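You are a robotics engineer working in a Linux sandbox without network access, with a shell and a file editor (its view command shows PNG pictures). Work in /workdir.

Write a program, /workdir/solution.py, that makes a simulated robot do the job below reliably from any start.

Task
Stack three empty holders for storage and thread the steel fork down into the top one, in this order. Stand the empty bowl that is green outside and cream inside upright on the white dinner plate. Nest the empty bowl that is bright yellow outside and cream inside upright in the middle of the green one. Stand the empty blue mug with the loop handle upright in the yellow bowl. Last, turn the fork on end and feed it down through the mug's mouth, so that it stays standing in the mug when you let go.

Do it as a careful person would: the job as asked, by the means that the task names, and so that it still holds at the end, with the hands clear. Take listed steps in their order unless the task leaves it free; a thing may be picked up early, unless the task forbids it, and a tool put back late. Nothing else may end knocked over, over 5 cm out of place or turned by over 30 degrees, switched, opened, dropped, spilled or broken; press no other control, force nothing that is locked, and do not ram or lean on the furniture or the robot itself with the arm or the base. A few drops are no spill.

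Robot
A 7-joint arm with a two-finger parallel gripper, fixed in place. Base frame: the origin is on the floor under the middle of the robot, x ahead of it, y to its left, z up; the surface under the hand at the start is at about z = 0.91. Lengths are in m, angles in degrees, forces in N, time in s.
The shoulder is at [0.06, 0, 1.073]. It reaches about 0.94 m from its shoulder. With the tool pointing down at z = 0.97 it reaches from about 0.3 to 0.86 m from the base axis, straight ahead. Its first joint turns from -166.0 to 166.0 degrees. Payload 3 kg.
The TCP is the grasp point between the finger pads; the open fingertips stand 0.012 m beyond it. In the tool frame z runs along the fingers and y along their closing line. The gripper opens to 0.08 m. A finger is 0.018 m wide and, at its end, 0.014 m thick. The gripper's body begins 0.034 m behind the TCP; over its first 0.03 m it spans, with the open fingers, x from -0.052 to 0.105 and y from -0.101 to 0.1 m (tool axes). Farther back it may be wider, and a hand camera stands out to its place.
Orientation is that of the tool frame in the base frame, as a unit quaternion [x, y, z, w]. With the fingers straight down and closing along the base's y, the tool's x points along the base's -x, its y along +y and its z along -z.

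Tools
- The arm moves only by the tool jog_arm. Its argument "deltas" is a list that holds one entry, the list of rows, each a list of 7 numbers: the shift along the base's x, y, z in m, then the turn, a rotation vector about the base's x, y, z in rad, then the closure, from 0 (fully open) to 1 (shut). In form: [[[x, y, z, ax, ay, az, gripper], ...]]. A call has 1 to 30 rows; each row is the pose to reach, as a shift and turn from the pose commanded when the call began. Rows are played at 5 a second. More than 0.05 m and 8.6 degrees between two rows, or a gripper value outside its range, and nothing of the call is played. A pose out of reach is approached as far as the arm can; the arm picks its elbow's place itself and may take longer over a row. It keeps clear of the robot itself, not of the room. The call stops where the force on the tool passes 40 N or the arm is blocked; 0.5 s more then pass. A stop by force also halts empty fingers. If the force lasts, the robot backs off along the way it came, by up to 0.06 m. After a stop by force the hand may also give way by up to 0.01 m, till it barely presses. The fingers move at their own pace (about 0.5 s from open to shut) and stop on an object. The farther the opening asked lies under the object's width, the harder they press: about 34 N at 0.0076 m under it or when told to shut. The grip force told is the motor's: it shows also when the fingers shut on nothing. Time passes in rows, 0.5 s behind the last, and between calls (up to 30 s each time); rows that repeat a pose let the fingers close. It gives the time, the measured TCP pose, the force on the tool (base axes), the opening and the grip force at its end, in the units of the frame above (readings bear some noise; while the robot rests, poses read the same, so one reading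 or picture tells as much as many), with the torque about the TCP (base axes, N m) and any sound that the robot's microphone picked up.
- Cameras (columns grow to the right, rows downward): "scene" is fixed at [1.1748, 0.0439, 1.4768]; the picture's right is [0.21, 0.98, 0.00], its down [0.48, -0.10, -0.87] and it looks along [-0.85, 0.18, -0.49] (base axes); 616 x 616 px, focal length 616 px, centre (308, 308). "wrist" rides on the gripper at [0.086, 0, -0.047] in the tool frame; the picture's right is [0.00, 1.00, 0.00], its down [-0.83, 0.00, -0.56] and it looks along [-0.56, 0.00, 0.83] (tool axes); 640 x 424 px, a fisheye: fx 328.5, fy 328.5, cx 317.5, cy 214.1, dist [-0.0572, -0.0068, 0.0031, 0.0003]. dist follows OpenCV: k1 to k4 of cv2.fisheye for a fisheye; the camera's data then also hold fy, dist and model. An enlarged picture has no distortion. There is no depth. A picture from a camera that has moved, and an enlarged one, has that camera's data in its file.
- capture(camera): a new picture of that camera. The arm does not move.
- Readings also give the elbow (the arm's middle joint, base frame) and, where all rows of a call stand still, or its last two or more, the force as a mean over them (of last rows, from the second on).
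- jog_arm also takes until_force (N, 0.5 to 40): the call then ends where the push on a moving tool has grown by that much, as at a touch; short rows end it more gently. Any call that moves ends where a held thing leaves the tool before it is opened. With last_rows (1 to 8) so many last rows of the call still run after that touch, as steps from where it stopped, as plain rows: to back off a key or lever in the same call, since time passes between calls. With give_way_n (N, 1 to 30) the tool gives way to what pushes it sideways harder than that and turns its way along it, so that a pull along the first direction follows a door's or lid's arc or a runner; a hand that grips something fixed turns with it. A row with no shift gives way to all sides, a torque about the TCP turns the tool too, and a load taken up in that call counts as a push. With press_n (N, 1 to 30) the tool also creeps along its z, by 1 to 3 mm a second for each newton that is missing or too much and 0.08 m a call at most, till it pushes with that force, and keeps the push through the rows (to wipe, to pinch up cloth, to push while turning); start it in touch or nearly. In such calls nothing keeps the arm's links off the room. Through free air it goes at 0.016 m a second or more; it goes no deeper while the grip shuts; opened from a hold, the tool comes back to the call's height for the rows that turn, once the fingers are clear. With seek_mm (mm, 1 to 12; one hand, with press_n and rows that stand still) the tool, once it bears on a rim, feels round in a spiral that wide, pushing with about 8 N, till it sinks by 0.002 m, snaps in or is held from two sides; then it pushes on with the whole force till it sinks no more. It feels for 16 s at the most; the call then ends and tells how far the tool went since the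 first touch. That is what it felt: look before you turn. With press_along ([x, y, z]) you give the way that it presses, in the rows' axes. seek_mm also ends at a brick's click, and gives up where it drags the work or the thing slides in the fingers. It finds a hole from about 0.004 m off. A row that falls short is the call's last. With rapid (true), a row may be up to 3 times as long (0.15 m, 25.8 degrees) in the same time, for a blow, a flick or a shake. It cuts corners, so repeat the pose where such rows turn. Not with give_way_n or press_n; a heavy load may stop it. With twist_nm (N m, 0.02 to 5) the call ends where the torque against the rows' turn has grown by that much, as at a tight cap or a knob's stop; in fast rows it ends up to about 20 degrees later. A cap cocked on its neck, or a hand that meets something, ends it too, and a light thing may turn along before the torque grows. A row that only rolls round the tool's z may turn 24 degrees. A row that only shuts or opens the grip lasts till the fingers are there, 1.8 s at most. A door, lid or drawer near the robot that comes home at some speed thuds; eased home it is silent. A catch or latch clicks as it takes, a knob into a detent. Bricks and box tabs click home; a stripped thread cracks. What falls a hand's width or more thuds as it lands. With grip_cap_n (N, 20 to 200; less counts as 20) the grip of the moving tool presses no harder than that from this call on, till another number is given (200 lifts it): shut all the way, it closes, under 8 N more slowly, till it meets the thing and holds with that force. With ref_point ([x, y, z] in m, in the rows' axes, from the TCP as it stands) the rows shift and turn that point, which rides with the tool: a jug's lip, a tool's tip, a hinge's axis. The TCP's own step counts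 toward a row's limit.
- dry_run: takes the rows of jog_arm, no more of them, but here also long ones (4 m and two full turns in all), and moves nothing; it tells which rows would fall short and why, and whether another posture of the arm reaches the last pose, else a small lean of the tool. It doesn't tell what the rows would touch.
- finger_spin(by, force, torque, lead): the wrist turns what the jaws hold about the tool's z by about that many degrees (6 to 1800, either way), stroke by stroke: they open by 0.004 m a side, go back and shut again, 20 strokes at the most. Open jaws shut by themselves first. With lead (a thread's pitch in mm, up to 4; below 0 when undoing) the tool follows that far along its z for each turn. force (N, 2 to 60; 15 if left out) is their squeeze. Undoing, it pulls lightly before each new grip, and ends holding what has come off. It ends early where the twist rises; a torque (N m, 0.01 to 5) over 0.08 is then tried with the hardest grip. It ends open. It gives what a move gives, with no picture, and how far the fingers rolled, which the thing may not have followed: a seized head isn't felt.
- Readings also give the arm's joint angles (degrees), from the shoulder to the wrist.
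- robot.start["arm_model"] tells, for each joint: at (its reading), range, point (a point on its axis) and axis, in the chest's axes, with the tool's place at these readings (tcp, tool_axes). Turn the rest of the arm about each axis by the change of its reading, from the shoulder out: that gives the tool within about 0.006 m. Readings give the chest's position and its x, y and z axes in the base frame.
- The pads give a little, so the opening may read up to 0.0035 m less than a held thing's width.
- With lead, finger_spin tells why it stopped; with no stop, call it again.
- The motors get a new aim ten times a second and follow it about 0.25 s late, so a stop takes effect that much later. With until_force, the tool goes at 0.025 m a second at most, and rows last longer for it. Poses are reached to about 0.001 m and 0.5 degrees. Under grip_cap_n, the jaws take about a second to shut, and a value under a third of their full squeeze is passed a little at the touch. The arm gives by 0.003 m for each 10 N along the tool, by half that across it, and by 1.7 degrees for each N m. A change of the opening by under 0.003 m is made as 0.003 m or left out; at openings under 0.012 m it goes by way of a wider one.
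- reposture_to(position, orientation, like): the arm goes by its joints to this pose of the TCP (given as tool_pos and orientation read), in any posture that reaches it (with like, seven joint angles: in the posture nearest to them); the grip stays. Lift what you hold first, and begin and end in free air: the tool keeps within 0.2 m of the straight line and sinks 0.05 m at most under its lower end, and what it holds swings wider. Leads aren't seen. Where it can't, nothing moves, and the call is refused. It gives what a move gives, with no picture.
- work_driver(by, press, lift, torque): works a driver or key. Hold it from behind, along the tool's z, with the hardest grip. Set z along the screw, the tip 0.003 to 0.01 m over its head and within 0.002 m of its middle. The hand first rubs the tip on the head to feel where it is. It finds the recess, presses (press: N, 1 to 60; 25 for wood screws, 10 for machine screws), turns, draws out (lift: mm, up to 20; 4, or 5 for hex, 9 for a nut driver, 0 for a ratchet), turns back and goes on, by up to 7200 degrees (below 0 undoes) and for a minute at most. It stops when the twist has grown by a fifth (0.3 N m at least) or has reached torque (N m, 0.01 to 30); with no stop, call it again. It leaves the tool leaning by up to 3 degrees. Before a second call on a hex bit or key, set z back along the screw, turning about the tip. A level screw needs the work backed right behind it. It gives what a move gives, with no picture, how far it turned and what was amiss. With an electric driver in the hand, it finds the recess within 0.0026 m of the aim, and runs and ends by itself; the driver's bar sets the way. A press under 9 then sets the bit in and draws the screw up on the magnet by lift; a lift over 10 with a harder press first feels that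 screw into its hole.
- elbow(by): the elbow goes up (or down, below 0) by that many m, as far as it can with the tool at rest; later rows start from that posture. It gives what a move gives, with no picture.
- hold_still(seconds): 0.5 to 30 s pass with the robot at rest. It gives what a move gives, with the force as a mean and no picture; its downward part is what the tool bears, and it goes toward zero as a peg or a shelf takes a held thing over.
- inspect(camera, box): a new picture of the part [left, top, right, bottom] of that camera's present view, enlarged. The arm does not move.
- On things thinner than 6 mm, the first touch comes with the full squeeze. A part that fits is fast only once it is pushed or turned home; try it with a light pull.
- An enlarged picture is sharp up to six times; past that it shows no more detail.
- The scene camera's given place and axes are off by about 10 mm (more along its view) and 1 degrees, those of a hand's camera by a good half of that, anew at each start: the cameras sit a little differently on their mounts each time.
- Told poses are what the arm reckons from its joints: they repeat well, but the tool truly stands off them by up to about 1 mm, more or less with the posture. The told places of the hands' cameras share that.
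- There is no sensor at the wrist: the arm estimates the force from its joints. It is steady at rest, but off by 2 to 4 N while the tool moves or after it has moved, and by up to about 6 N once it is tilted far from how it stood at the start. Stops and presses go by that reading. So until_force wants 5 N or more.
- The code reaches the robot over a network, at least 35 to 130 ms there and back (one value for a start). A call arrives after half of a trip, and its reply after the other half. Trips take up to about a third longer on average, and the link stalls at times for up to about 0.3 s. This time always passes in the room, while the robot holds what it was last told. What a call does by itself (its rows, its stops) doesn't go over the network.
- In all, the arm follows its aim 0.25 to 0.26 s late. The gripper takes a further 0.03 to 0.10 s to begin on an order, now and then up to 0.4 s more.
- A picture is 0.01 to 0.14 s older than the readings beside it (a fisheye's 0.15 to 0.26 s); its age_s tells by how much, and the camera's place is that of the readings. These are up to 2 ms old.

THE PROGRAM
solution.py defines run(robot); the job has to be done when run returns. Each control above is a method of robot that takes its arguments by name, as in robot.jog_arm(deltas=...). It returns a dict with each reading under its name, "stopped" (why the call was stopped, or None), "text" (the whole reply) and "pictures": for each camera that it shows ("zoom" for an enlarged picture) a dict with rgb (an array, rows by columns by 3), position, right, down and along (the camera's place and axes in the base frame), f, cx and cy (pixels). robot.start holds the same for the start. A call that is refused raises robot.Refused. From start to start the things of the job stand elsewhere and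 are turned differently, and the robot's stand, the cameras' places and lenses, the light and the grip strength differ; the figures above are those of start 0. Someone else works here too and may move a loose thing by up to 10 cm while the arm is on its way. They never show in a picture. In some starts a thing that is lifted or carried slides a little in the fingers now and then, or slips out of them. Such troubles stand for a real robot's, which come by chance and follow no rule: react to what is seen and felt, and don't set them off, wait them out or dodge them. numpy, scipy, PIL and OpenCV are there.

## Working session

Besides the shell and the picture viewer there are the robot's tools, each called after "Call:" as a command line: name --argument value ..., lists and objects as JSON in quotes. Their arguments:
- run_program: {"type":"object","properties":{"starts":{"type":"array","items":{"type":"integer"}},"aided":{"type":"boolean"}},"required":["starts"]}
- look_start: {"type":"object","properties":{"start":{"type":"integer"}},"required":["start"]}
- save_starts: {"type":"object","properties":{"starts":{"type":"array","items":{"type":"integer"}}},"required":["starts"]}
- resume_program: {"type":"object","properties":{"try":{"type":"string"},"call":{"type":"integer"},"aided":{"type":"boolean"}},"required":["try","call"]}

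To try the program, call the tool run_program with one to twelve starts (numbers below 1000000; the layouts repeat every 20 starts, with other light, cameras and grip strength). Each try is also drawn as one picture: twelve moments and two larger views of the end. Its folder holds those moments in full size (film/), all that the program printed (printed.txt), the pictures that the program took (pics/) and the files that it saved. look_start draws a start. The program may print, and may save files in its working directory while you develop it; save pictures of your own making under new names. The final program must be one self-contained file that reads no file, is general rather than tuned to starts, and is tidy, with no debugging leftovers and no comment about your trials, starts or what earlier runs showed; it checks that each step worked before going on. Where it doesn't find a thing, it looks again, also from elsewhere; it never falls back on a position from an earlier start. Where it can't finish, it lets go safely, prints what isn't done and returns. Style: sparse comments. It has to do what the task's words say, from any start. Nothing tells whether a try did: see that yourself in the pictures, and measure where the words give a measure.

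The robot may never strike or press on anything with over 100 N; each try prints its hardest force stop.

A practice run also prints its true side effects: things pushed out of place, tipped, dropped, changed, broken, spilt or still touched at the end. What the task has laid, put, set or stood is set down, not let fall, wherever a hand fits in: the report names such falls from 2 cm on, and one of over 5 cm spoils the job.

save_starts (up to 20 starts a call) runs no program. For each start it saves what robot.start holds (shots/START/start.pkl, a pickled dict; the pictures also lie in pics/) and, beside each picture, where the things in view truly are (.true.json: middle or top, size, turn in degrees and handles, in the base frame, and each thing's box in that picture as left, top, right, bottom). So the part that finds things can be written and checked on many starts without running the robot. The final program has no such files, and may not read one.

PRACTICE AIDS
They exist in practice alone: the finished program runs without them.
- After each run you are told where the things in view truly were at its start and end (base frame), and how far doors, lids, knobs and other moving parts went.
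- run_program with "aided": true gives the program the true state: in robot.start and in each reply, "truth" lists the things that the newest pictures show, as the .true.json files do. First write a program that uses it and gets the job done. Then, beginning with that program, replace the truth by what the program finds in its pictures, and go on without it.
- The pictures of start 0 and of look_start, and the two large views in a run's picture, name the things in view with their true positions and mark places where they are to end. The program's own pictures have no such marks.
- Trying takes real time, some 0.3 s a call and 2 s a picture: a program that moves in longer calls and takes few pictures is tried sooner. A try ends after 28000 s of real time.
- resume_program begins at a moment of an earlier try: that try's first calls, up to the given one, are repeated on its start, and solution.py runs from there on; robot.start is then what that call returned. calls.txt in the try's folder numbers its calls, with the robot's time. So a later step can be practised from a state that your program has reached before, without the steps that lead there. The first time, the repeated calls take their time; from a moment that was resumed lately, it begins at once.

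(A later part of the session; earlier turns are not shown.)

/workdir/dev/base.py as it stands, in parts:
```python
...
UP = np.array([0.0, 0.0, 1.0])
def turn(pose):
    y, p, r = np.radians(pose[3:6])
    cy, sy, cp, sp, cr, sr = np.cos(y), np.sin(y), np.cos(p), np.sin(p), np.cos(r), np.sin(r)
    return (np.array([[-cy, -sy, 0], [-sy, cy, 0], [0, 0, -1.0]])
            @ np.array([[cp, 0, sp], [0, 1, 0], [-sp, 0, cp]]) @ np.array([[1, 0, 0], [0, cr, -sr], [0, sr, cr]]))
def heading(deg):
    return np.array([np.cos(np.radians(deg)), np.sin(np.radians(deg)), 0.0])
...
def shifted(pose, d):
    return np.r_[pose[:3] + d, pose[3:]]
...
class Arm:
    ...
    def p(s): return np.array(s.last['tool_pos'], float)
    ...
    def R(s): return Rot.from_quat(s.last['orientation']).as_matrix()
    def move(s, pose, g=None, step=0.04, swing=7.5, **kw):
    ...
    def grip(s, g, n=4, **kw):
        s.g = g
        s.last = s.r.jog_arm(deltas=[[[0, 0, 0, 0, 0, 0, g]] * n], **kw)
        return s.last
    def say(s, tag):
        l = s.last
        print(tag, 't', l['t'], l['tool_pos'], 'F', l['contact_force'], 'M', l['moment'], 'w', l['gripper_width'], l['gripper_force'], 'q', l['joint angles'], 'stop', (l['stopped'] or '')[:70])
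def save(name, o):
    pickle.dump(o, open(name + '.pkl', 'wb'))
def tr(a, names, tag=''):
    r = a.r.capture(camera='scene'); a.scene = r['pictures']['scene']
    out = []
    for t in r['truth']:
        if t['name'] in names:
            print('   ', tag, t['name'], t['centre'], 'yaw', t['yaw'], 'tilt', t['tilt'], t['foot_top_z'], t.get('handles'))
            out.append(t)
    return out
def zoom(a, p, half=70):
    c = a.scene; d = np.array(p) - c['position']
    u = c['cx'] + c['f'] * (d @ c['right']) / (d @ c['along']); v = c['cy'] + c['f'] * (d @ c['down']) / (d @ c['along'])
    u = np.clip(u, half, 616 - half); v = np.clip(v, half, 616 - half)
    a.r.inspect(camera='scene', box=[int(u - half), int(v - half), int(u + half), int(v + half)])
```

Call:
resume_program --try "004_start0" --call 55 --aided true

```text
start 0: the program ran to its end; ended at 109 s after 50 calls; force stops 0; side effects: none; picture: runs/007_start0/film.png
truly, at the start (base frame, m): cereal bowl middle [0.386, 0.482, 0.944], turned 161.0 degrees; dinner plate middle [0.528, 0.252, 0.922], turned -45.0 degrees; cereal bowl middle [0.686, 0.12, 0.944], turned -45.0 degrees; mug middle [0.203, 0.384, 0.957], turned 134.0 degrees; fork middle [0.191, 0.536, 0.921], turned -137.0 degrees
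truly, at the end (base frame, m): cereal bowl middle [0.523, 0.255, 0.95], turned 163.0 degrees; dinner plate middle [0.528, 0.252, 0.922], turned -45.0 degrees; cereal bowl middle [0.521, 0.259, 0.975], turned -36.0 degrees; mug middle [0.514, 0.27, 1.0], turned 124.0 degrees; fork middle [0.191, 0.536, 0.921], turned -137.0 degrees; ramekin middle [0.817, 0.216, 0.939], turned -45.0 degrees
h as was aske
     cereal bowl [0.526, 0.25, 0.95] yaw 164.0 tilt 0 [0.916, 0.984] None
     cereal bowl [0.525, 0.253, 0.975] yaw -34.0 tilt 0 [0.941, 1.009] None
     mug [0.52, 0.259, 1.005] yaw 124.0 tilt 2 [0.955, 1.054] [[0.49, 0.304, 1.012]]
    rest cereal bowl [0.526, 0.25, 0.95] yaw 165.0 tilt 0 [0.916, 0.984] None
    rest cereal bowl [0.525, 0.253, 0.975] yaw -34.0 tilt 0 [0.941, 1.009] None
    rest mug [0.517, 0.264, 1.0] yaw 126.0 tilt 3 [0.95, 1.051] [[0.486, 0.307, 1.011]]
   body [0.5279 0.249  1.    ]
    over cereal bowl [0.526, 0.25, 0.95] yaw 164.0 tilt 0 [0.916, 0.984] None
    over cereal bowl [0.526, 0.251, 0.975] yaw -34.0 tilt 0 [0.941, 1.009] None
    over mug [0.523, 0.256, 1.033] yaw 124.0 tilt 5 [0.981, 1.085] [[0.492, 0.301, 1.036]]
touch 0.0 t 91.6 [0.542, 0.2233, 1.0603] F [-0.8, -0.3, -1.2] M [-0.11, -0.14, 0.01] w 0.0053 34.0 q [41.1, -2.2, -16.0, 122.7, -0.8, 59.4, -4.4] stop stopped in row 2: the force on the tool changed by as much as was aske
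     cereal bowl [0.523, 0.255, 0.95] yaw 163.0 tilt 0 [0.916, 0.984] None
     cereal bowl [0.521, 0.259, 0.975] yaw -36.0 tilt 0 [0.941, 1.009] None
     mug [0.514, 0.268, 1.001] yaw 124.0 tilt 2 [0.951, 1.051] [[0.484, 0.313, 1.007]]
    rest cereal bowl [0.523, 0.255, 0.95] yaw 163.0 tilt 0 [0.916, 0.984] None
    rest cereal bowl [0.521, 0.259, 0.975] yaw -36.0 tilt 0 [0.941, 1.009] None
    rest mug [0.514, 0.269, 1.001] yaw 124.0 tilt 0 [0.953, 1.048] [[0.484, 0.313, 1.009]]
   body [0.5243 0.2537 1.001 ]
    over cereal bowl [0.523, 0.255, 0.95] yaw 163.0 tilt 0 [0.916, 0.984] None
    over cereal bowl [0.521, 0.259, 0.975] yaw -36.0 tilt 0 [0.941, 1.009] None
    over mug [0.514, 0.269, 1.001] yaw 124.0 tilt 1 [0.952, 1.049] [[0.484, 0.314, 1.009]]
touch 0.006 t 101.8 [0.5423, 0.2238, 1.0559] F [-2.3, -0.4, 1.0] M [0.08, -0.21, 0.08] w 0.0 25.1 q [40.3, -1.7, -15.2, 122.8, -0.7, 59.1, -4.8] stop stopped in row 4: the force on the tool changed by as much as was aske
     cereal bowl [0.523, 0.255, 0.95] yaw 163.0 tilt 0 [0.916, 0.984] None
     cereal bowl [0.521, 0.259, 0.975] yaw -36.0 tilt 0 [0.941, 1.009] None
     mug [0.514, 0.27, 1.0] yaw 124.0 tilt 4 [0.948, 1.052] [[0.484, 0.314, 1.012]]
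    rest cereal bowl [0.523, 0.255, 0.95] yaw 163.0 tilt 0 [0.916, 0.984] None
    rest cereal bowl [0.521, 0.259, 0.975] yaw -36.0 tilt 0 [0.941, 1.009] None
    rest mug [0.514, 0.27, 1.0] yaw 124.0 tilt 4 [0.948, 1.052] [[0.484, 0.314, 1.012]]
   body [0.5243 0.2547 1.    ]
```

```bash
cd /workdir; d=$(ls -d runs/* | tail -1); echo $d; cut -c1-130 $d/printed.txt | grep -v '0.95\] yaw 165'
```

```text
runs/007_start0
    over cereal bowl [0.527, 0.25, 0.975] yaw -34.0 tilt 0 [0.941, 1.009] None
    over mug [0.519, 0.265, 1.076] yaw 119.0 tilt 1 [1.027, 1.125] [[0.493, 0.311, 1.082]]
touch 0.004 t 60.9 [0.5471, 0.2155, 1.0424] F [-1.2, -0.2, -2.3] M [-0.04, -0.13, 0.08] w 0.0059 33.6 q [42.6, -0.8, -18.7, 123.8,
     cereal bowl [0.526, 0.252, 0.975] yaw -34.0 tilt 0 [0.941, 1.009] None
     mug [0.52, 0.262, 1.002] yaw 119.0 tilt 1 [0.953, 1.051] [[0.494, 0.309, 1.008]]
    rest cereal bowl [0.526, 0.252, 0.975] yaw -34.0 tilt 0 [0.941, 1.009] None
    rest mug [0.519, 0.263, 1.001] yaw 121.0 tilt 3 [0.951, 1.052] [[0.491, 0.308, 1.012]]
   body [0.5285 0.2471 1.001 ]
    over cereal bowl [0.527, 0.25, 0.95] yaw 164.0 tilt 0 [0.916, 0.984] None
    over cereal bowl [0.525, 0.253, 0.975] yaw -34.0 tilt 0 [0.941, 1.009] None
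    over mug [0.52, 0.261, 1.034] yaw 121.0 tilt 2 [0.984, 1.084] [[0.493, 0.307, 1.04]]
touch 0.008 t 71.5 [0.5463, 0.2163, 1.0467] F [-0.6, 0.7, -2.1] M [-0.35, -0.14, 0.1] w 0.0059 34.8 q [42.0, -1.0, -17.9, 123.3, -
     cereal bowl [0.527, 0.25, 0.95] yaw 164.0 tilt 0 [0.916, 0.984] None
     cereal bowl [0.525, 0.253, 0.975] yaw -34.0 tilt 0 [0.941, 1.009] None
     mug [0.519, 0.262, 1.002] yaw 121.0 tilt 2 [0.952, 1.051] [[0.491, 0.308, 1.008]]
    rest cereal bowl [0.527, 0.25, 0.95] yaw 164.0 tilt 0 [0.916, 0.984] None
    rest cereal bowl [0.525, 0.253, 0.975] yaw -34.0 tilt 0 [0.941, 1.009] None
    rest mug [0.518, 0.263, 1.001] yaw 123.0 tilt 3 [0.95, 1.052] [[0.489, 0.308, 1.011]]
   body [0.5281 0.2475 1.001 ]
    over cereal bowl [0.525, 0.253, 0.975] yaw -34.0 tilt 0 [0.941, 1.009] None
    over mug [0.519, 0.261, 1.036] yaw 124.0 tilt 2 [0.986, 1.086] [[0.489, 0.305, 1.042]]
touch 0.012 t 81.8 [0.5487, 0.2136, 1.0542] F [-1.1, -0.3, -1.9] M [-0.01, -0.19, 0.03] w 0.0056 33.9 q [41.2, -1.4, -17.5, 122.7,
     cereal bowl [0.526, 0.25, 0.95] yaw 164.0 tilt 0 [0.916, 0.984] None
     cereal bowl [0.525, 0.253, 0.975] yaw -34.0 tilt 0 [0.941, 1.009] None
     mug [0.52, 0.259, 1.005] yaw 124.0 tilt 2 [0.955, 1.054] [[0.49, 0.304, 1.012]]
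    rest cereal bowl [0.525, 0.253, 0.975] yaw -34.0 tilt 0 [0.941, 1.009] None
    rest mug [0.517, 0.264, 1.0] yaw 126.0 tilt 3 [0.95, 1.051] [[0.486, 0.307, 1.011]]
   body [0.5279 0.249  1.    ]
    over cereal bowl [0.526, 0.25, 0.95] yaw 164.0 tilt 0 [0.916, 0.984] None
    over cereal bowl [0.526, 0.251, 0.975] yaw -34.0 tilt 0 [0.941, 1.009] None
    over mug [0.523, 0.256, 1.033] yaw 124.0 tilt 5 [0.981, 1.085] [[0.492, 0.301, 1.036]]
touch 0.0 t 91.6 [0.542, 0.2233, 1.0603] F [-0.8, -0.3, -1.2] M [-0.11, -0.14, 0.01] w 0.0053 34.0 q [41.1, -2.2, -16.0, 122.7, -0
     cereal bowl [0.523, 0.255, 0.95] yaw 163.0 tilt 0 [0.916, 0.984] None
     cereal bowl [0.521, 0.259, 0.975] yaw -36.0 tilt 0 [0.941, 1.009] None
     mug [0.514, 0.268, 1.001] yaw 124.0 tilt 2 [0.951, 1.051] [[0.484, 0.313, 1.007]]
    rest cereal bowl [0.523, 0.255, 0.95] yaw 163.0 tilt 0 [0.916, 0.984] None
    rest cereal bowl [0.521, 0.259, 0.975] yaw -36.0 tilt 0 [0.941, 1.009] None
    rest mug [0.514, 0.269, 1.001] yaw 124.0 tilt 0 [0.953, 1.048] [[0.484, 0.313, 1.009]]
   body [0.5243 0.2537 1.001 ]
    over cereal bowl [0.523, 0.255, 0.95] yaw 163.0 tilt 0 [0.916, 0.984] None
    over cereal bowl [0.521, 0.259, 0.975] yaw -36.0 tilt 0 [0.941, 1.009] None
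    over mug [0.514, 0.269, 1.001] yaw 124.0 tilt 1 [0.952, 1.049] [[0.484, 0.314, 1.009]]
touch 0.006 t 101.8 [0.5423, 0.2238, 1.0559] F [-2.3, -0.4, 1.0] M [0.08, -0.21, 0.08] w 0.0 25.1 q [40.3, -1.7, -15.2, 122.8, -0.
     cereal bowl [0.523, 0.255, 0.95] yaw 163.0 tilt 0 [0.916, 0.984] None
     cereal bowl [0.521, 0.259, 0.975] yaw -36.0 tilt 0 [0.941, 1.009] None
     mug [0.514, 0.27, 1.0] yaw 124.0 tilt 4 [0.948, 1.052] [[0.484, 0.314, 1.012]]
    rest cereal bowl [0.523, 0.255, 0.95] yaw 163.0 tilt 0 [0.916, 0.984] None
    rest cereal bowl [0.521, 0.259, 0.975] yaw -36.0 tilt 0 [0.941, 1.009] None
    rest mug [0.514, 0.27, 1.0] yaw 124.0 tilt 4 [0.948, 1.052] [[0.484, 0.314, 1.012]]
   body [0.5243 0.2547 1.    ]
```

```bash
cd /workdir; grep -n "" runs/006_start0/calls.txt | sed -n 88,100p; cat > dev/e7.py <<'EOF'
T = 25
def run(robot):
    a = Arm.__new__(Arm); a.r = robot; a.last = robot.start; a.g = 1.0
    a.pose = np.r_[a.p, 43, T, 0]
    tr(a, ['fork'])
    u = heading(-137)
    tip = a.R.T @ (np.array([0.191, 0.536, 0.91]) + 0.0975 * u + 0.021 * UP - np.array([0.2303, 0.5723, 0.9261]))
    m = np.array([0.528, 0.248, 1.048])
    def at(p, yaw, pitch, roll=0):
        q = np.r_[p, yaw, pitch, roll]
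        return shifted(q, -turn(q) @ tip)
    Y = -25; d = heading(Y)
    q = at(m + 0.03 * UP - 0.005 * d, Y, T - 90)
    a.move(q); a.say('over'); tr(a, ['fork'])
    a.move(shifted(q, -0.105 * UP), until_force=8); a.say('in'); tr(a, ['fork'])
    q = at(m - 0.078 * UP + 0.003 * d, Y, T - 90 + 9)
    a.move(q, step=0.005, swing=2); a.say('lean'); tr(a, ['fork', 'mug'])
    a.move(shifted(q, -0.025 * UP), step=0.002, until_force=5); a.say('touch'); tr(a, ['fork', 'mug']); zoom(a, a.p - 0.05 * UP, 90)
    tp = a.p + a.R @ tip; print('tip', tp)
    a.grip(0.8); a.say('open'); tr(a, ['fork', 'mug']); zoom(a, m, 90)
    a.move(shifted(a.pose, -0.08 * a.R[:, 2]), step=0.02); a.say('out'); tr(a, ['fork', 'mug'])
    robot.hold_still(seconds=20); tr(a, ['fork', 'mug']); zoom(a, m, 90)
EOF
cat dev/base.py dev/e7.py > solution.py
```

```text
88:88 85.1 s inspect
89:89 86.7 s jog_arm
90:90 86.8 s capture
91:91 87.0 s capture
92:92 88.6 s jog_arm
93:93 92.0 s jog_arm
94:94 92.1 s capture
95:95 92.2 s capture
96:96 92.3 s inspect
97:97 96.5 s jog_arm
98:98 96.6 s capture
99:99 99.7 s jog_arm
100:100 99.8 s capture
```

Call:
resume_program --try "006_start0" --call 92 --aided true

```text
start 0: the program ran to its end; ended at 127 s after 18 calls; force stops 0; side effects: none; picture: runs/008_start0/film.png
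truly, at the start (base frame, m): cereal bowl middle [0.386, 0.482, 0.944], turned 161.0 degrees; dinner plate middle [0.528, 0.252, 0.922], turned -45.0 degrees; cereal bowl middle [0.686, 0.12, 0.944], turned -45.0 degrees; mug middle [0.203, 0.384, 0.957], turned 134.0 degrees; fork middle [0.191, 0.536, 0.921], turned -137.0 degrees
truly, at the end (base frame, m): cereal bowl middle [0.527, 0.25, 0.95], turned 165.0 degrees; dinner plate middle [0.528, 0.252, 0.922], turned -45.0 degrees; cereal bowl middle [0.525, 0.254, 0.975], turned -34.0 degrees; mug middle [0.518, 0.266, 1.001], turned 123.0 degrees; fork middle [0.555, 0.236, 1.037], turned 153.0 degrees; ramekin middle [0.817, 0.216, 0.939], turned -45.0 degrees; mixing bowl middle [0.658, 0.63, 0.966], turned -45.0 degrees
     fork [0.191, 0.535, 1.22] yaw -137.0 tilt 0 [1.209, 1.231] [[0.211, 0.554, 1.217]]
over t 92.7 [0.5277, 0.2493, 1.2296] F [-3.4, 0.2, -0.6] M [-0.19, 0.08, 0.14] w 0.0091 34.0 q [31.9, -19.1, 9.0, 130.7, -70.3, 58.1, 101.3] stop 
     fork [0.533, 0.246, 1.176] yaw -8.0 tilt 90 [1.078, 1.273] [[0.536, 0.245, 1.203]]
in t 97.7 [0.5277, 0.2484, 1.1232] F [-2.2, 0.1, -0.9] M [-0.19, -0.04, 0.12] w 0.0091 33.8 q [30.0, -12.6, 10.9, 137.4, -78.9, 55.5, 116.7] stop 
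     fork [0.533, 0.246, 1.07] yaw -12.0 tilt 90 [0.972, 1.167] [[0.536, 0.245, 1.097]]
lean t 99.8 [0.5566, 0.2348, 1.1193] F [-2.0, 0.0, -0.7] M [-0.27, -0.04, 0.09] w 0.0091 33.6 q [28.4, -10.5, 6.4, 133.8, -70.3, 48.4, 106.7] stop 
     mug [0.518, 0.265, 1.001] yaw 121.0 tilt 3 [0.951, 1.051] [[0.49, 0.31, 1.012]]
     fork [0.553, 0.236, 1.065] yaw 155.0 tilt 81 [0.967, 1.163] [[0.561, 0.233, 1.092]]
touch t 102.2 [0.5564, 0.2349, 1.1065] F [-2.9, -0.7, 0.9] M [-0.08, -0.05, 0.21] w 0.0091 33.8 q [28.2, -9.5, 6.6, 134.4, -71.7, 47.9, 108.7] stop stopped in row 9: the force on the tool changed by as much as was aske
     mug [0.519, 0.266, 1.001] yaw 123.0 tilt 5 [0.947, 1.054] [[0.49, 0.31, 1.013]]
     fork [0.553, 0.237, 1.053] yaw 154.0 tilt 81 [0.955, 1.151] [[0.56, 0.233, 1.079]]
tip [0.53067749 0.24676115 0.95810067]
open t 104.0 [0.5553, 0.2352, 1.1065] F [-1.5, 0.3, -0.1] M [-0.14, -0.01, -0.02] w 0.0161 0.0 q [28.2, -9.6, 6.7, 134.5, -71.7, 48.0, 108.7] stop 
     mug [0.518, 0.266, 1.001] yaw 123.0 tilt 5 [0.947, 1.054] [[0.49, 0.31, 1.013]]
     fork [0.555, 0.236, 1.037] yaw 153.0 tilt 55 [0.95, 1.123] [[0.571, 0.228, 1.057]]
out t 105.9 [0.497, 0.2635, 1.151] F [-2.6, 0.1, -0.5] M [-0.02, -0.25, -0.04] w 0.0161 0.0 q [32.3, -17.6, 11.0, 136.3, -62.8, 55.5, 104.1] stop 
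     mug [0.518, 0.266, 1.001] yaw 123.0 tilt 5 [0.947, 1.054] [[0.49, 0.31, 1.013]]
     fork [0.555, 0.236, 1.037] yaw 153.0 tilt 55 [0.95, 1.123] [[0.571, 0.228, 1.057]]
     mug [0.518, 0.266, 1.001] yaw 123.0 tilt 5 [0.947, 1.054] [[0.49, 0.31, 1.013]]
     fork [0.555, 0.236, 1.037] yaw 153.0 tilt 55 [0.95, 1.123] [[0.571, 0.228, 1.057]]
```

```bash
cd /workdir; cat > dev/p0_head.py <<'EOF'
"""Stack two bowls and a mug on the plate, then stand the fork in the mug.

Poses are [x, y, z, yaw, pitch, roll]; yaw is not wrapped, as it goes with the last joint.
"""
from collections import namedtuple
from functools import cached_property

import cv2
import numpy as np
from scipy.optimize import least_squares
from scipy.spatial.transform import Rotation

UP = np.array([0.0, 0.0, 1.0])
COUNTER = 0.91

# profile: (radius, depth under the rim) down the outside; seam: radius at which the colour begins
Shape = namedtuple("Shape", "profile seam seat lean bite wall")
BOWL = Shape(((0.075, 0), (0.0715, 0.013), (0.066, 0.026), (0.058, 0.038), (0.046, 0.051), (0.031, 0.068)),
             0.0730, 0.025, 19.0, 0.003, 0.0725)
MUG = Shape(((0.039, 0), (0.039, 0.02), (0.039, 0.04), (0.039, 0.065), (0.039, 0.095)),
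            0.0375, 0.010, 0.0, 0.008, 0.0368)
PLATE = Shape(((0.135, 0), (0.075, 0.025)), 0.1345, 0.006, 0.0, 0.0, 0.0)
SHAPES = {"plate": PLATE, "green": BOWL, "yellow": BOWL, "mug": MUG}


class Trouble(Exception):
    """A step did not work, but may be tried again."""


def heading(degrees):
    a = np.radians(degrees)
    return np.stack([np.cos(a), np.sin(a), np.zeros_like(a)], -1)


def bearing(p):
    return np.degrees(np.arctan2(p[..., 1], p[..., 0]))


def unit(v):
    return v / (np.linalg.norm(v, axis=-1, keepdims=True) + 1e-12)


def apart(a, b):
    return float(np.hypot(*(a - b)[:2]))


def ramp(x, low, high):
    return np.clip((x - low) / (high - low), 0, 1)


def height(name):
    return SHAPES[name].profile[-1][1]


def grid(centre, half, step, z):
    d = np.arange(-half, half + step / 2, step)
    x, y = np.meshgrid(centre[0] + d, centre[1] + d, indexing="ij")
    return np.stack([x, y, np.full_like(x, z)], -1).reshape(-1, 3)


def circle(centre, normal, radius, angles):
    flat = heading(angles)
    tipped = flat - np.outer(flat @ normal, normal + UP) / (1 + normal[2])
    return centre + radius * tipped


EOF
cat > dev/p1_view.py <<'EOF'
class View:
    """A picture, with its camera's model and the colour maps drawn from it."""

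    def __init__(self, picture, mount=None):
        self.rgb = np.asarray(picture["rgb"])
        self.focal = np.array([picture["f"], picture.get("fy", picture["f"])])
        self.middle = np.array([picture["cx"], picture["cy"]])
        self.lens = picture["dist"] if picture.get("model") == "fisheye" else None
        axes = np.column_stack([picture["right"], picture["down"], picture["along"]])
        self.told = np.array(picture["position"], float), Rotation.from_matrix(axes).as_matrix()
        self.correct(np.zeros(6) if mount is None else mount)

    def correct(self, mount):
        position, axes = self.told
        self.position = position + axes @ mount[:3]
        self.axes = axes @ Rotation.from_rotvec(mount[3:]).as_matrix()

    def pixels(self, points):
        d = (points - self.position) @ self.axes
        if self.lens is None:
            scale = 1 / np.maximum(d[..., 2], 1e-4)
        else:
            r = np.hypot(d[..., 0], d[..., 1]) + 1e-12
            t = np.minimum(np.arctan2(r, d[..., 2]), 1.5)
            scale = t * np.polyval([*self.lens[::-1], 1], t * t) / r
        return d[..., :2] * scale[..., None] * self.focal + self.middle

    @staticmethod
    def read(image, pixels):
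        flat = np.clip(pixels, -9, 9000).reshape(-1, 2).astype(np.float32)
        count = len(flat)
        flat = np.pad(flat, ((0, -count % 1024), (0, 0))).reshape(-1, 1024, 2)
        values = cv2.remap(image, flat, None, cv2.INTER_LINEAR, borderMode=cv2.BORDER_CONSTANT)
        return values.reshape(-1)[:count].reshape(pixels.shape[:-1])

    def sample(self, image, points):
        """Values of a map at points in space, and whether each is in sight."""
        pixels = self.pixels(points)
        return self.read(image, pixels), self.read(self.sight, pixels) > 0.99

    @cached_property
    def sight(self):
        mask = np.ones(self.rgb.shape[:2], np.uint8)
        if self.lens is not None:
            black = (cv2.blur(self.rgb, (5, 5)).max(2) < 14).astype(np.uint8)
            labels = cv2.connectedComponents(black)[1]
            corners = labels[[0, 0, -1, -1], [0, -1, 0, -1]]
            mask[np.isin(labels, corners[corners > 0])] = 0
        return cv2.erode(mask, np.ones((11, 11)), borderValue=1).astype(np.float32)

    @cached_property
    def balanced(self):
        """Colours scaled so that the common grey of the picture is 1."""
        rgb = self.rgb.astype(np.float32) + 1
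        top, low = rgb.max(2), rgb.min(2)
        grey = (top - low < 0.25 * top) & (top > 70) & (top < 250)
        pool = rgb[grey] if grey.sum() > 2000 else rgb.reshape(-1, 3)
        return rgb / (np.median(pool / pool.mean(1, keepdims=True), 0) * np.median(pool.mean(1)))

    @cached_property
    def light(self):
        return np.log(self.balanced.mean(2) + 0.05)

    @cached_property
    def chroma(self):
        r, g, b = cv2.split(self.balanced)
        return {"green": g - np.maximum(r, b), "yellow": np.minimum(r, 1.15 * g) - b - 2 * np.maximum(g - r, 0),
                "mug": b - np.maximum(r, g)}

    @cached_property
    def tint(self):
        """For each thing, how surely a pixel has its colour."""
        top = self.balanced.max(2) + 0.08
        limits = {"green": (0.12, 0.28), "yellow": (0.30, 0.50), "mug": (0.24, 0.38)}
        maps = {name: ramp(self.chroma[name] / top, *limits[name]) for name in limits}
        maps["plate"] = (1 - ramp(self.vivid, 0.10, 0.20)) * ramp(top, 0.8, 1.05)
        return maps

    @cached_property
    def vivid(self):
        smooth = cv2.GaussianBlur(self.balanced, (0, 0), 1.0)
        return (smooth.max(2) - smooth.min(2)) / (smooth.max(2) + 0.08)


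def mean_seen(values, seen, least=0.5):
    return (values * seen).sum(-1) / np.maximum(seen.sum(-1), least * seen.shape[-1])


def plate_score(view, centres):
    ring = heading(np.arange(0, 360, 10.0))
    c, radius = centres[:, None], PLATE.seam
    inner, seen = view.sample(view.light, c + (radius - 0.011) * ring)
    outer, seen_out = view.sample(view.light, c + (radius + 0.011) * ring)
    white = view.sample(view.tint["plate"], c + (radius - 0.011) * ring)[0]
    lip = view.sample(view.light, c + (radius - 0.028) * ring)[0]
    step = np.clip((inner - outer - np.abs(inner - lip)) / 0.06, -1, 1)
    return mean_seen(np.minimum(step, white), seen & seen_out, 0.6)


def vessel_score(view, name, centres):
    """How well a coloured wall with a pale inside fits at each of these rim centres."""
    shape, tint = SHAPES[name], view.tint[name]
    c, radius = centres[:, None], shape.profile[0][0]
    facing = bearing(view.position - centres)[:, None]
    near = heading(facing + np.arange(-60, 61, 20))
    wall, shown = [], []
    for (r0, d0), (r1, d1) in zip(shape.profile[:3], shape.profile[1:4]):
        points = c + near * (r0 + r1) / 2 - UP * (d0 + d1) / 2
        value, seen = view.sample(tint, points)
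        outward = unit(near * (d1 - d0) - UP * (r0 - r1))
        wall.append(value)
        shown.append(seen & ((unit(view.position - points) * outward).sum(-1) > 0.05))
    inside = view.sample(tint, c + 0.75 * radius * heading(facing + np.arange(0, 360, 30)))[0]
    beside = view.sample(tint, c + 1.25 * radius * heading(facing + np.arange(90, 271, 30)))[0]
    return mean_seen(np.hstack(wall), np.hstack(shown), 0.3) - 1.5 * inside.mean(1) - beside.mean(1)


def spot(view, name, centres):
    """The best of these rim centres for a thing, and its score."""
    if name == "plate":
        centres = centres[view.sample(view.tint[name], centres)[0] > 0.2]
    else:
        centres = centres[view.read(view.sight, view.pixels(centres)) > 0]
    if not len(centres):
        return None, -1.0
    scores = plate_score(view, centres) if name == "plate" else vessel_score(view, name, centres)
    best = scores > scores.max() - 0.04
    best &= np.linalg.norm(centres - centres[scores.argmax()], axis=1) < 0.03
    return centres[best].mean(0), float(scores.max())


def within_reach(z, step=0.01):
    points = grid([0, 0], 0.92, step, z)
    r = np.hypot(points[:, 0], points[:, 1])
    return points[(r > 0.28) & (r < 0.92) & (np.abs(bearing(points)) < 140)]


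EOF
cat > dev/tutil.py <<'EOF'
import json, pickle, numpy as np
def load(*parts):
    g = {}
    src = ''.join(open(f'/workdir/dev/{p}.py').read() for p in parts)
    exec(compile(src, 'parts', 'exec'), g); return g
def truth0(s):
    T = json.load(open(f'/workdir/shots/{s % 20}/pics/000_scene.true.json'))['things']
    o = {}
    for n, t in zip(['green', 'plate', 'yellow', 'mug', 'fork'], T):
        c = np.array(t['centre']); c[2] = t['foot_top_z'][1]
        if n == 'mug':
            a = np.radians(t['yaw']); c[:2] -= 0.0187 * np.array([np.cos(a), np.sin(a)])
        o[n] = c; o[n + '_yaw'] = t['yaw']
    return o
EOF
cat > dev/t1.py <<'EOF'
import sys, time; sys.path.insert(0, 'dev')
from tutil import *
globals().update(load('p0_head', 'p1_view'))
for s in map(int, sys.argv[1:]):
    d = pickle.load(open(f'shots/{s}/start.pkl', 'rb')); T = truth0(s)
    v = View(d['pictures']['scene']); out = ''; t0 = time.time()
    for n in SHAPES:
        C = within_reach(COUNTER + height(n))
        c, sc = spot(v, n, C)
        c2, sc2 = spot(v, n, C[np.linalg.norm(C - T[n], axis=1) > 0.12])
        out += f' | {n} e={apart(c, T[n]) * 1000:4.0f} s={sc:.2f} 2nd={sc2:.2f}'
    print(s, out, round(time.time() - t0, 2))
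EOF
python dev/t1.py $(seq 0 19)
```

```text
0  | plate e=  24 s=0.76 2nd=0.56 | green e=  29 s=0.92 2nd=0.42 | yellow e=  20 s=0.76 2nd=0.44 | mug e=  31 s=0.96 2nd=0.10 0.66
1  | plate e=  46 s=0.89 2nd=0.38 | green e=  33 s=0.70 2nd=0.05 | yellow e=  55 s=0.99 2nd=0.47 | mug e=  27 s=0.82 2nd=0.08 0.76
2  | plate e=  39 s=1.00 2nd=0.32 | green e=  31 s=0.81 2nd=0.14 | yellow e=  39 s=0.97 2nd=0.22 | mug e=  29 s=0.86 2nd=0.00 0.55
3  | plate e=   5 s=1.00 2nd=0.55 | green e=   8 s=0.86 2nd=0.34 | yellow e=   2 s=0.89 2nd=0.32 | mug e=   3 s=0.92 2nd=0.11 0.71
4  | plate e= 527 s=0.46 2nd=0.46 | green e=  40 s=0.83 2nd=0.16 | yellow e=  69 s=0.82 2nd=0.25 | mug e=  30 s=0.81 2nd=0.04 0.47
5  | plate e=  16 s=1.00 2nd=0.51 | green e=   9 s=0.78 2nd=0.06 | yellow e=  19 s=0.93 2nd=0.58 | mug e=  10 s=0.85 2nd=0.00 0.67
6  | plate e=   7 s=0.86 2nd=0.54 | green e=   5 s=0.67 2nd=0.14 | yellow e=  10 s=0.95 2nd=0.49 | mug e=   5 s=0.93 2nd=0.05 0.77
7  | plate e=  22 s=0.83 2nd=0.49 | green e=  21 s=0.84 2nd=0.16 | yellow e=  18 s=0.89 2nd=0.19 | mug e=  15 s=0.91 2nd=0.09 0.48
8  | plate e=  25 s=0.83 2nd=0.33 | green e=  19 s=0.91 2nd=0.07 | yellow e=  23 s=0.97 2nd=0.18 | mug e=  13 s=0.92 2nd=0.07 0.51
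9  | plate e=   7 s=0.79 2nd=0.36 | green e=   6 s=0.95 2nd=0.13 | yellow e=   4 s=0.85 2nd=0.21 | mug e=   9 s=0.98 2nd=0.33 0.53
10  | plate e=  18 s=1.00 2nd=0.42 | green e=  21 s=0.83 2nd=0.06 | yellow e=  19 s=0.95 2nd=0.17 | mug e=  16 s=0.83 2nd=0.03 0.49
11  | plate e=  18 s=0.54 2nd=0.50 | green e=  17 s=0.86 2nd=0.11 | yellow e=  25 s=0.98 2nd=0.23 | mug e=  16 s=0.85 2nd=0.09 0.62
12  | plate e= 100 s=0.59 2nd=0.37 | green e=  68 s=0.98 2nd=0.27 | yellow e= 115 s=1.00 2nd=0.99 | mug e=  64 s=0.95 2nd=0.53 0.44
13  | plate e=  24 s=1.00 2nd=0.31 | green e=  37 s=0.88 2nd=0.33 | yellow e=   9 s=0.86 2nd=0.48 | mug e=  41 s=0.92 2nd=0.00 0.7
14  | plate e=   5 s=1.00 2nd=0.31 | green e=   5 s=0.84 2nd=0.34 | yellow e=   6 s=0.98 2nd=0.47 | mug e=   9 s=0.94 2nd=0.05 0.56
15  | plate e=   8 s=1.00 2nd=0.30 | green e=  16 s=0.82 2nd=0.11 | yellow e=   5 s=0.99 2nd=0.15 | mug e=  19 s=0.99 2nd=0.33 0.5
16  | plate e=  25 s=0.99 2nd=0.38 | green e=  11 s=0.73 2nd=0.06 | yellow e=  32 s=0.89 2nd=0.44 | mug e=   8 s=0.86 2nd=0.01 0.66
17  | plate e=  24 s=1.00 2nd=0.56 | green e=  34 s=0.94 2nd=0.13 | yellow e=  25 s=0.92 2nd=0.19 | mug e=  24 s=0.85 2nd=0.06 0.42
18  | plate e=  54 s=0.96 2nd=0.43 | green e=  32 s=0.86 2nd=0.22 | yellow e=  71 s=0.99 2nd=0.44 | mug e=  39 s=0.96 2nd=0.21 0.56
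19  | plate e=  19 s=1.00 2nd=0.28 | green e=  15 s=0.58 2nd=0.07 | yellow e=  27 s=1.00 2nd=0.41 | mug e=  10 s=0.79 2nd=0.02 0.64
```

Call:
save_starts --starts '[20,21,22,23,24,25,26,27,28,29,30,31,32,33,34,35,36,37,38,39]'

```text
shots/20: start.pkl, pics/000_scene.true.json, pics/000_wrist.true.json
shots/21: start.pkl, pics/000_scene.true.json, pics/000_wrist.true.json
shots/22: start.pkl, pics/000_scene.true.json, pics/000_wrist.true.json
shots/23: start.pkl, pics/000_scene.true.json, pics/000_wrist.true.json
shots/24: start.pkl, pics/000_scene.true.json, pics/000_wrist.true.json
shots/25: start.pkl, pics/000_scene.true.json, pics/000_wrist.true.json
shots/26: start.pkl, pics/000_scene.true.json, pics/000_wrist.true.json
shots/27: start.pkl, pics/000_scene.true.json, pics/000_wrist.true.json
shots/28: start.pkl, pics/000_scene.true.json, pics/000_wrist.true.json
shots/29: start.pkl, pics/000_scene.true.json, pics/000_wrist.true.json
shots/30: start.pkl, pics/000_scene.true.json, pics/000_wrist.true.json
shots/31: start.pkl, pics/000_scene.true.json, pics/000_wrist.true.json
shots/32: start.pkl, pics/000_scene.true.json, pics/000_wrist.true.json
shots/33: start.pkl, pics/000_scene.true.json, pics/000_wrist.true.json
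shots/34: start.pkl, pics/000_scene.true.json, pics/000_wrist.true.json
shots/35: start.pkl, pics/000_scene.true.json, pics/000_wrist.true.json
shots/36: start.pkl, pics/000_scene.true.json, pics/000_wrist.true.json
shots/37: start.pkl, pics/000_scene.true.json, pics/000_wrist.true.json
shots/38: start.pkl, pics/000_scene.true.json, pics/000_wrist.true.json
shots/39: start.pkl, pics/000_scene.true.json, pics/000_wrist.true.json
```

Call:
save_starts --starts '[40,41,42,43,44,45,46,47,48,49,50,51,52,53,54,55,56,57,58,59]'

```text
shots/40: start.pkl, pics/000_scene.true.json, pics/000_wrist.true.json
shots/41: start.pkl, pics/000_scene.true.json, pics/000_wrist.true.json
shots/42: start.pkl, pics/000_scene.true.json, pics/000_wrist.true.json
shots/43: start.pkl, pics/000_scene.true.json, pics/000_wrist.true.json
shots/44: start.pkl, pics/000_scene.true.json, pics/000_wrist.true.json
shots/45: start.pkl, pics/000_scene.true.json, pics/000_wrist.true.json
shots/46: start.pkl, pics/000_scene.true.json, pics/000_wrist.true.json
shots/47: start.pkl, pics/000_scene.true.json, pics/000_wrist.true.json
shots/48: start.pkl, pics/000_scene.true.json, pics/000_wrist.true.json
shots/49: start.pkl, pics/000_scene.true.json, pics/000_wrist.true.json
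shots/50: start.pkl, pics/000_scene.true.json, pics/000_wrist.true.json
shots/51: start.pkl, pics/000_scene.true.json, pics/000_wrist.true.json
shots/52: start.pkl, pics/000_scene.true.json, pics/000_wrist.true.json
shots/53: start.pkl, pics/000_scene.true.json, pics/000_wrist.true.json
shots/54: start.pkl, pics/000_scene.true.json, pics/000_wrist.true.json
shots/55: start.pkl, pics/000_scene.true.json, pics/000_wrist.true.json
shots/56: start.pkl, pics/000_scene.true.json, pics/000_wrist.true.json
shots/57: start.pkl, pics/000_scene.true.json, pics/000_wrist.true.json
shots/58: start.pkl, pics/000_scene.true.json, pics/000_wrist.true.json
shots/59: start.pkl, pics/000_scene.true.json, pics/000_wrist.true.json
```

```bash
cd /workdir; cat > dev/c1.py <<'EOF'
def run(robot):
    a = Arm(robot); out = []
    T = robot.start['truth']
    g, pl, ye, mug, fork = [np.array(t['centre']) for t in T[:5]]
    mug = mug - 0.0187 * heading(T[3]['yaw'])
    def shot(tag):
        a.move(a.pose)
        r = robot.capture(camera='wrist')
        out.append(dict(tag=tag, pic=r['pictures']['wrist'], truth=r['truth'], p=a.p, R=a.R, w=a.last['gripper_width']))
    def vantage(aim, yaw, back, high):
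        return np.r_[(aim - (back - 0.086) * heading(yaw))[:2], 0.91 + high - 0.047, yaw, 0, 0]
    bs = [bearing(p) for p in (g, ye, mug)]
    for b, k in zip(np.linspace(min(bs) + 5, max(bs) + 5, 4), (45, -45, 45, -45)):
        a.move(vantage(0.62 * heading(b), b + k, 0.19, 0.40)); shot('survey')
    a.move(vantage(fork, bearing(fork), 0.12, 0.28)); shot('fork')
    yaw = T[4]['yaw'] + 180; b = bearing(fork); yaw = (yaw - b + 110) % 360 + b - 110
    if yaw - b > 200: yaw -= 180
    a.move(np.r_[(fork - 0.05 * heading(T[4]['yaw']))[:2], 1.08, yaw, 20, 0], g=0.55); shot('fork')
    for c, rim, rad, lean, name in ((mug, 1.005, 0.037, 0, 'mug'), (g, 0.978, 0.0725, 19, 'green'), (ye, 0.978, 0.0725, 19, 'yellow')):
        yaw = bearing(c) + (30 if name != 'yellow' else -20); side = 1 if name == 'yellow' else -1
        p = np.r_[(c + side * rad * heading(yaw + 90))[:2], rim + 0.12, yaw, 0, side * lean]
        a.move(p); shot(name)
    save('shots', out)
EOF
cat dev/base.py dev/c1.py > solution.py
```

```text
(no output)
```

Call:
run_program --starts '[0,1,2,3,4,5,6,7,8,9]' --aided true

```text
start 0: the program ran to its end; ended at 33 s after 27 calls; force stops 0; side effects: none; picture: runs/011_start0/film.png
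truly, at the start (base frame, m): cereal bowl middle [0.386, 0.482, 0.944], turned 161.0 degrees; dinner plate middle [0.528, 0.252, 0.922], turned -45.0 degrees; cereal bowl middle [0.686, 0.12, 0.944], turned -45.0 degrees; mug middle [0.203, 0.384, 0.957], turned 134.0 degrees; fork middle [0.191, 0.536, 0.921], turned -137.0 degrees
truly, at the end (base frame, m): cereal bowl middle [0.386, 0.482, 0.944], turned 161.0 degrees; dinner plate middle [0.528, 0.252, 0.922], turned -45.0 degrees; cereal bowl middle [0.686, 0.12, 0.944], turned -45.0 degrees; ramekin middle [0.817, 0.216, 0.939], turned -45.0 degrees; chip bowl middle [0.94, 0.092, 0.953], turned -45.0 degrees; chopping board middle [1.039, 0.41, 0.92], turned -51.0 degrees
truly, parts that move: top worktop unit drawer slides from 0 (shut) to 475 (open) mm: 0 at the start, 0 to 0 on the way, 0 at the end

start 1: the program ran to its end; ended at 37 s after 27 calls; force stops 0; side effects: none; picture: runs/011_start1/film.png
truly, at the start (base frame, m): cereal bowl middle [0.44, 0.571, 0.944], turned 137.0 degrees; dinner plate middle [0.564, 0.359, 0.922], turned -45.0 degrees; cereal bowl middle [0.708, 0.125, 0.944], turned 137.0 degrees; mug middle [0.254, 0.524, 0.957], turned -10.0 degrees; fork middle [0.166, 0.721, 0.921], turned 26.0 degrees
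truly, at the end (base frame, m): cereal bowl middle [0.44, 0.571, 0.944], turned 137.0 degrees; dinner plate middle [0.564, 0.359, 0.922], turned -45.0 degrees; cereal bowl middle [0.708, 0.125, 0.944], turned 137.0 degrees; mug middle [0.254, 0.524, 0.957], turned -10.0 degrees; fork middle [0.166, 0.721, 0.921], turned 26.0 degrees; ramekin middle [0.852, 0.322, 0.939], turned -45.0 degrees; chip bowl middle [0.976, 0.198, 0.953], turned -45.0 degrees; spoon rest middle [0.919, -0.141, 0.917], turned -45.0 degrees; wooden spoon middle [0.997, -0.064, 0.918], turned -45.0 degrees
truly, parts that move: top worktop unit drawer slides from 0 (shut) to 475 (open) mm: 0 at the start, 0 to 0 on the way, 0 at the end

start 2: the program crashed; ended at 23 s after 17 calls; force stops 0; side effects: none; picture: runs/011_start2/film.png
truly, at the start (base frame, m): cereal bowl middle [0.361, 0.632, 0.944], turned -133.0 degrees; dinner plate middle [0.457, 0.303, 0.922], turned -43.0 degrees; cereal bowl middle [0.627, 0.097, 0.944], turned 4.0 degrees; mug middle [0.18, 0.545, 0.957], turned 133.0 degrees; fork middle [0.173, 0.774, 0.921], turned -32.0 degrees
truly, at the end (base frame, m): cereal bowl middle [0.361, 0.632, 0.944], turned -133.0 degrees; dinner plate middle [0.457, 0.303, 0.922], turned -43.0 degrees; cereal bowl middle [0.627, 0.097, 0.944], turned 4.0 degrees; mug middle [0.18, 0.545, 0.957], turned 133.0 degrees; fork middle [0.173, 0.774, 0.921], turned -32.0 degrees; cheese bowl middle [0.311, 0.82, 0.946], turned -45.0 degrees; silicone spatula middle [0.255, 0.955, 0.916], turned 48.0 degrees; top worktop unit drawer middle [0.027, 0.904, 0.78], slid to 0.0 (shut 0.0, open 0.475); oven dish middle [0.156, 1.117, 0.94], turned 43.0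 degrees
truly, parts that move: top worktop unit drawer slides from 0 (shut) to 475 (open) mm: 0 at the start, 0 to 0 on the way, 0 at the end
Traceback (most recent call last):
  File "solution.py", line 84, in run
    a.move(np.r_[(fork - 0.05 * heading(T[4]['yaw']))[:2], 1.08, yaw, 20, 0], g=0.55); shot('fork')
                                                                                       ~~~~^^^^^^^^
  File "solution.py", line 73, in shot
    a.move(a.pose)
    ~~~~~~^^^^^^^^
  File "solution.py", line 41, in move
    s.last = s.r.jog_arm(deltas=[[[float(x) for x in r] for r in rows]], **kw)
             ~~~~~~~~~~~^^^^^^^^^^^^^^^^^^^^^^^^^^^^^^^^^^^^^^^^^^^^^^^^^^^^^^
Refused: row 1 steps farther than a row can; nothing moved

start 3: the program ran to its end; ended at 35 s after 27 calls; force stops 0; side effects: none; picture: runs/011_start3/film.png
truly, at the start (base frame, m): cereal bowl middle [0.661, 0.168, 0.944], turned 21.0 degrees; dinner plate middle [0.552, -0.095, 0.922], turned -90.0 degrees; cereal bowl middle [0.502, -0.359, 0.944], turned -23.0 degrees; mug middle [0.452, 0.135, 0.957], turned 45.0 degrees; fork middle [0.437, 0.369, 0.921], turned -114.0 degrees
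truly, at the end (base frame, m): cereal bowl middle [0.661, 0.168, 0.944], turned 21.0 degrees; dinner plate middle [0.552, -0.095, 0.922], turned -90.0 degrees; cereal bowl middle [0.502, -0.359, 0.944], turned -23.0 degrees; mug middle [0.452, 0.135, 0.957], turned 45.0 degrees; fork middle [0.437, 0.369, 0.921], turned -114.0 degrees; ramekin middle [0.73, -0.325, 0.939], turned -90.0 degrees; chip bowl middle [0.73, -0.5, 0.953], turned -90.0 degrees; spoon rest middle [0.45, -0.7, 0.917], turned -90.0 degrees; wooden spoon middle [0.56, -0.7, 0.918], turned -90.0 degrees
truly, parts that move: top worktop unit drawer slides from 0 (shut) to 475 (open) mm: 0 at the start, 0 to 0 on the way, 0 at the end

start 4: the program ran to its end; ended at 33 s after 27 calls; force stops 0; side effects: none; picture: runs/011_start4/film.png
truly, at the start (base frame, m): cereal bowl middle [0.39, 0.546, 0.944], turned -132.0 degrees; dinner plate middle [0.493, 0.288, 0.922], turned -45.0 degrees; cereal bowl middle [0.622, 0.079, 0.944], turned 137.0 degrees; mug middle [0.205, 0.427, 0.957], turned 91.0 degrees; fork middle [0.059, 0.607, 0.921], turned -107.0 degrees
truly, at the end (base frame, m): cereal bowl middle [0.39, 0.546, 0.944], turned -132.0 degrees; dinner plate middle [0.493, 0.288, 0.922], turned -45.0 degrees; cereal bowl middle [0.622, 0.079, 0.944], turned 137.0 degrees; mug middle [0.205, 0.427, 0.957], turned 91.0 degrees; fork middle [0.059, 0.607, 0.921], turned -107.0 degrees; ramekin middle [0.781, 0.251, 0.939], turned -45.0 degrees; chip bowl middle [0.905, 0.127, 0.953], turned -45.0 degrees
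truly, parts that move: top worktop unit drawer slides from 0 (shut) to 475 (open) mm: 0 at the start, 0 to 0 on the way, 0 at the end

start 5: the program ran to its end; ended at 33 s after 27 calls; force stops 0; side effects: none; picture: runs/011_start5/film.png
truly, at the start (base frame, m): cereal bowl middle [0.363, 0.602, 0.944], turned 147.0 degrees; dinner plate middle [0.474, 0.342, 0.922], turned -146.0 degrees; cereal bowl middle [0.653, 0.166, 0.944], turned -137.0 degrees; mug middle [0.232, 0.513, 0.957], turned -60.0 degrees; fork middle [0.141, 0.675, 0.921], turned -173.0 degrees
truly, at the end (base frame, m): cereal bowl middle [0.363, 0.602, 0.944], turned 147.0 degrees; dinner plate middle [0.474, 0.342, 0.922], turned -146.0 degrees; cereal bowl middle [0.653, 0.166, 0.944], turned -137.0 degrees; mug middle [0.232, 0.513, 0.957], turned -60.0 degrees; fork middle [0.141, 0.675, 0.921], turned -173.0 degrees; ramekin middle [0.781, 0.322, 0.939], turned -45.0 degrees; chip bowl middle [0.905, 0.198, 0.953], turned -45.0 degrees

start 6: the program ran to its end; ended at 33 s after 27 calls; force stops 0; side effects: none; picture: runs/011_start6/film.png
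truly, at the start (base frame, m): cereal bowl middle [0.316, 0.568, 0.944], turned -80.0 degrees; dinner plate middle [0.526, 0.354, 0.922], turned -44.0 degrees; cereal bowl middle [0.605, 0.068, 0.944], turned 141.0 degrees; mug middle [0.188, 0.409, 0.957], turned 28.0 degrees; fork middle [0.157, 0.597, 0.921], turned -134.0 degrees
truly, at the end (base frame, m): cereal bowl middle [0.316, 0.568, 0.944], turned -80.0 degrees; dinner plate middle [0.526, 0.354, 0.922], turned -44.0 degrees; cereal bowl middle [0.605, 0.068, 0.944], turned 141.0 degrees; mug middle [0.188, 0.409, 0.957], turned 28.0 degrees; fork middle [0.157, 0.597, 0.921], turned -134.0 degrees; ramekin middle [0.746, 0.286, 0.939], turned -45.0 degrees; chip bowl middle [0.87, 0.163, 0.953], turned -45.0 degrees; spoon rest middle [0.813, -0.177, 0.917], turned -45.0 degrees; wooden spoon middle [0.891, -0.099, 0.918], turned -45.0 degrees

start 7: the program ran to its end; ended at 39 s after 29 calls; force stops 0; side effects: none; picture: runs/011_start7/film.png
truly, at the start (base frame, m): cereal bowl middle [0.412, 0.53, 0.944], turned -49.0 degrees; dinner plate middle [0.528, 0.252, 0.922], turned -45.0 degrees; cereal bowl middle [0.658, 0.017, 0.944], turned -48.0 degrees; mug middle [0.304, 0.382, 0.957], turned -88.0 degrees; fork middle [0.139, 0.507, 0.921], turned 60.0 degrees
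truly, at the end (base frame, m): cereal bowl middle [0.412, 0.53, 0.944], turned -49.0 degrees; dinner plate middle [0.528, 0.252, 0.922], turned -45.0 degrees; cereal bowl middle [0.658, 0.017, 0.944], turned -48.0 degrees; mug middle [0.304, 0.382, 0.957], turned -88.0 degrees; fork middle [0.139, 0.507, 0.921], turned 60.0 degrees; ramekin middle [0.817, 0.216, 0.939], turned -45.0 degrees; chip bowl middle [0.94, 0.092, 0.953], turned -45.0 degrees; spoon rest middle [0.884, -0.247, 0.917], turned -45.0 degrees; wooden spoon middle [0.962, -0.17, 0.918], turned -45.0 degrees

start 8: the program ran to its end; ended at 31 s after 27 calls; force stops 0; side effects: none; picture: runs/011_start8/film.png
truly, at the start (base frame, m): cereal bowl middle [0.403, 0.448, 0.944], turned 133.0 degrees; dinner plate middle [0.528, 0.252, 0.922], turned -45.0 degrees; cereal bowl middle [0.698, 0.071, 0.944], turned 45.0 degrees; mug middle [0.26, 0.357, 0.957], turned -85.0 degrees; fork middle [0.098, 0.515, 0.921], turned 105.0 degrees
truly, at the end (base frame, m): cereal bowl middle [0.403, 0.448, 0.944], turned 133.0 degrees; dinner plate middle [0.528, 0.252, 0.922], turned -45.0 degrees; cereal bowl middle [0.698, 0.071, 0.944], turned 45.0 degrees; mug middle [0.26, 0.357, 0.957], turned -85.0 degrees; fork middle [0.098, 0.515, 0.921], turned 105.0 degrees; ramekin middle [0.817, 0.216, 0.939], turned -45.0 degrees; chip bowl middle [0.94, 0.092, 0.953], turned -45.0 degrees
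truly, parts that move: top worktop unit drawer slides from 0 (shut) to 475 (open) mm: 0 at the start, 0 to 0 on the way, 0 at the end

start 9: the program crashed; ended at 21 s after 17 calls; force stops 0; side effects: none; picture: runs/011_start9/film.png
truly, at the start (base frame, m): cereal bowl middle [0.385, 0.561, 0.944], turned 143.0 degrees; dinner plate middle [0.554, 0.387, 0.922], turned -140.0 degrees; cereal bowl middle [0.691, 0.159, 0.944], turned -45.0 degrees; mug middle [0.217, 0.46, 0.957], turned 96.0 degrees; fork middle [0.188, 0.74, 0.921], turned -34.0 degrees
truly, at the end (base frame, m): cereal bowl middle [0.385, 0.561, 0.944], turned 143.0 degrees; dinner plate middle [0.554, 0.387, 0.922], turned -140.0 degrees; cereal bowl middle [0.691, 0.159, 0.944], turned -45.0 degrees; mug middle [0.217, 0.46, 0.957], turned 96.0 degrees; fork middle [0.188, 0.74, 0.921], turned -34.0 degrees; cheese bowl middle [0.346, 0.785, 0.946], turned -45.0 degrees; silicone spatula middle [0.29, 0.919, 0.916], turned 48.0 degrees; top worktop unit drawer middle [0.062, 0.868, 0.78], slid to 0.0 (shut 0.0, open 0.475); oven dish middle [0.19, 1.082, 0.94], turned 43.0 degrees
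truly, parts that move: top worktop unit drawer slides from 0 (shut) to 475 (open) mm: 0 at the start, 0 to 0 on the way, 0 at the end
Traceback (most recent call last):
  File "solution.py", line 84, in run
    a.move(np.r_[(fork - 0.05 * heading(T[4]['yaw']))[:2], 1.08, yaw, 20, 0], g=0.55); shot('fork')
                                                                                       ~~~~^^^^^^^^
  File "solution.py", line 73, in shot
    a.move(a.pose)
    ~~~~~~^^^^^^^^
  File "solution.py", line 41, in move
    s.last = s.r.jog_arm(deltas=[[[float(x) for x in r] for r in rows]], **kw)
             ~~~~~~~~~~~^^^^^^^^^^^^^^^^^^^^^^^^^^^^^^^^^^^^^^^^^^^^^^^^^^^^^^
Refused: row 1 steps farther than a row can; nothing moved
```

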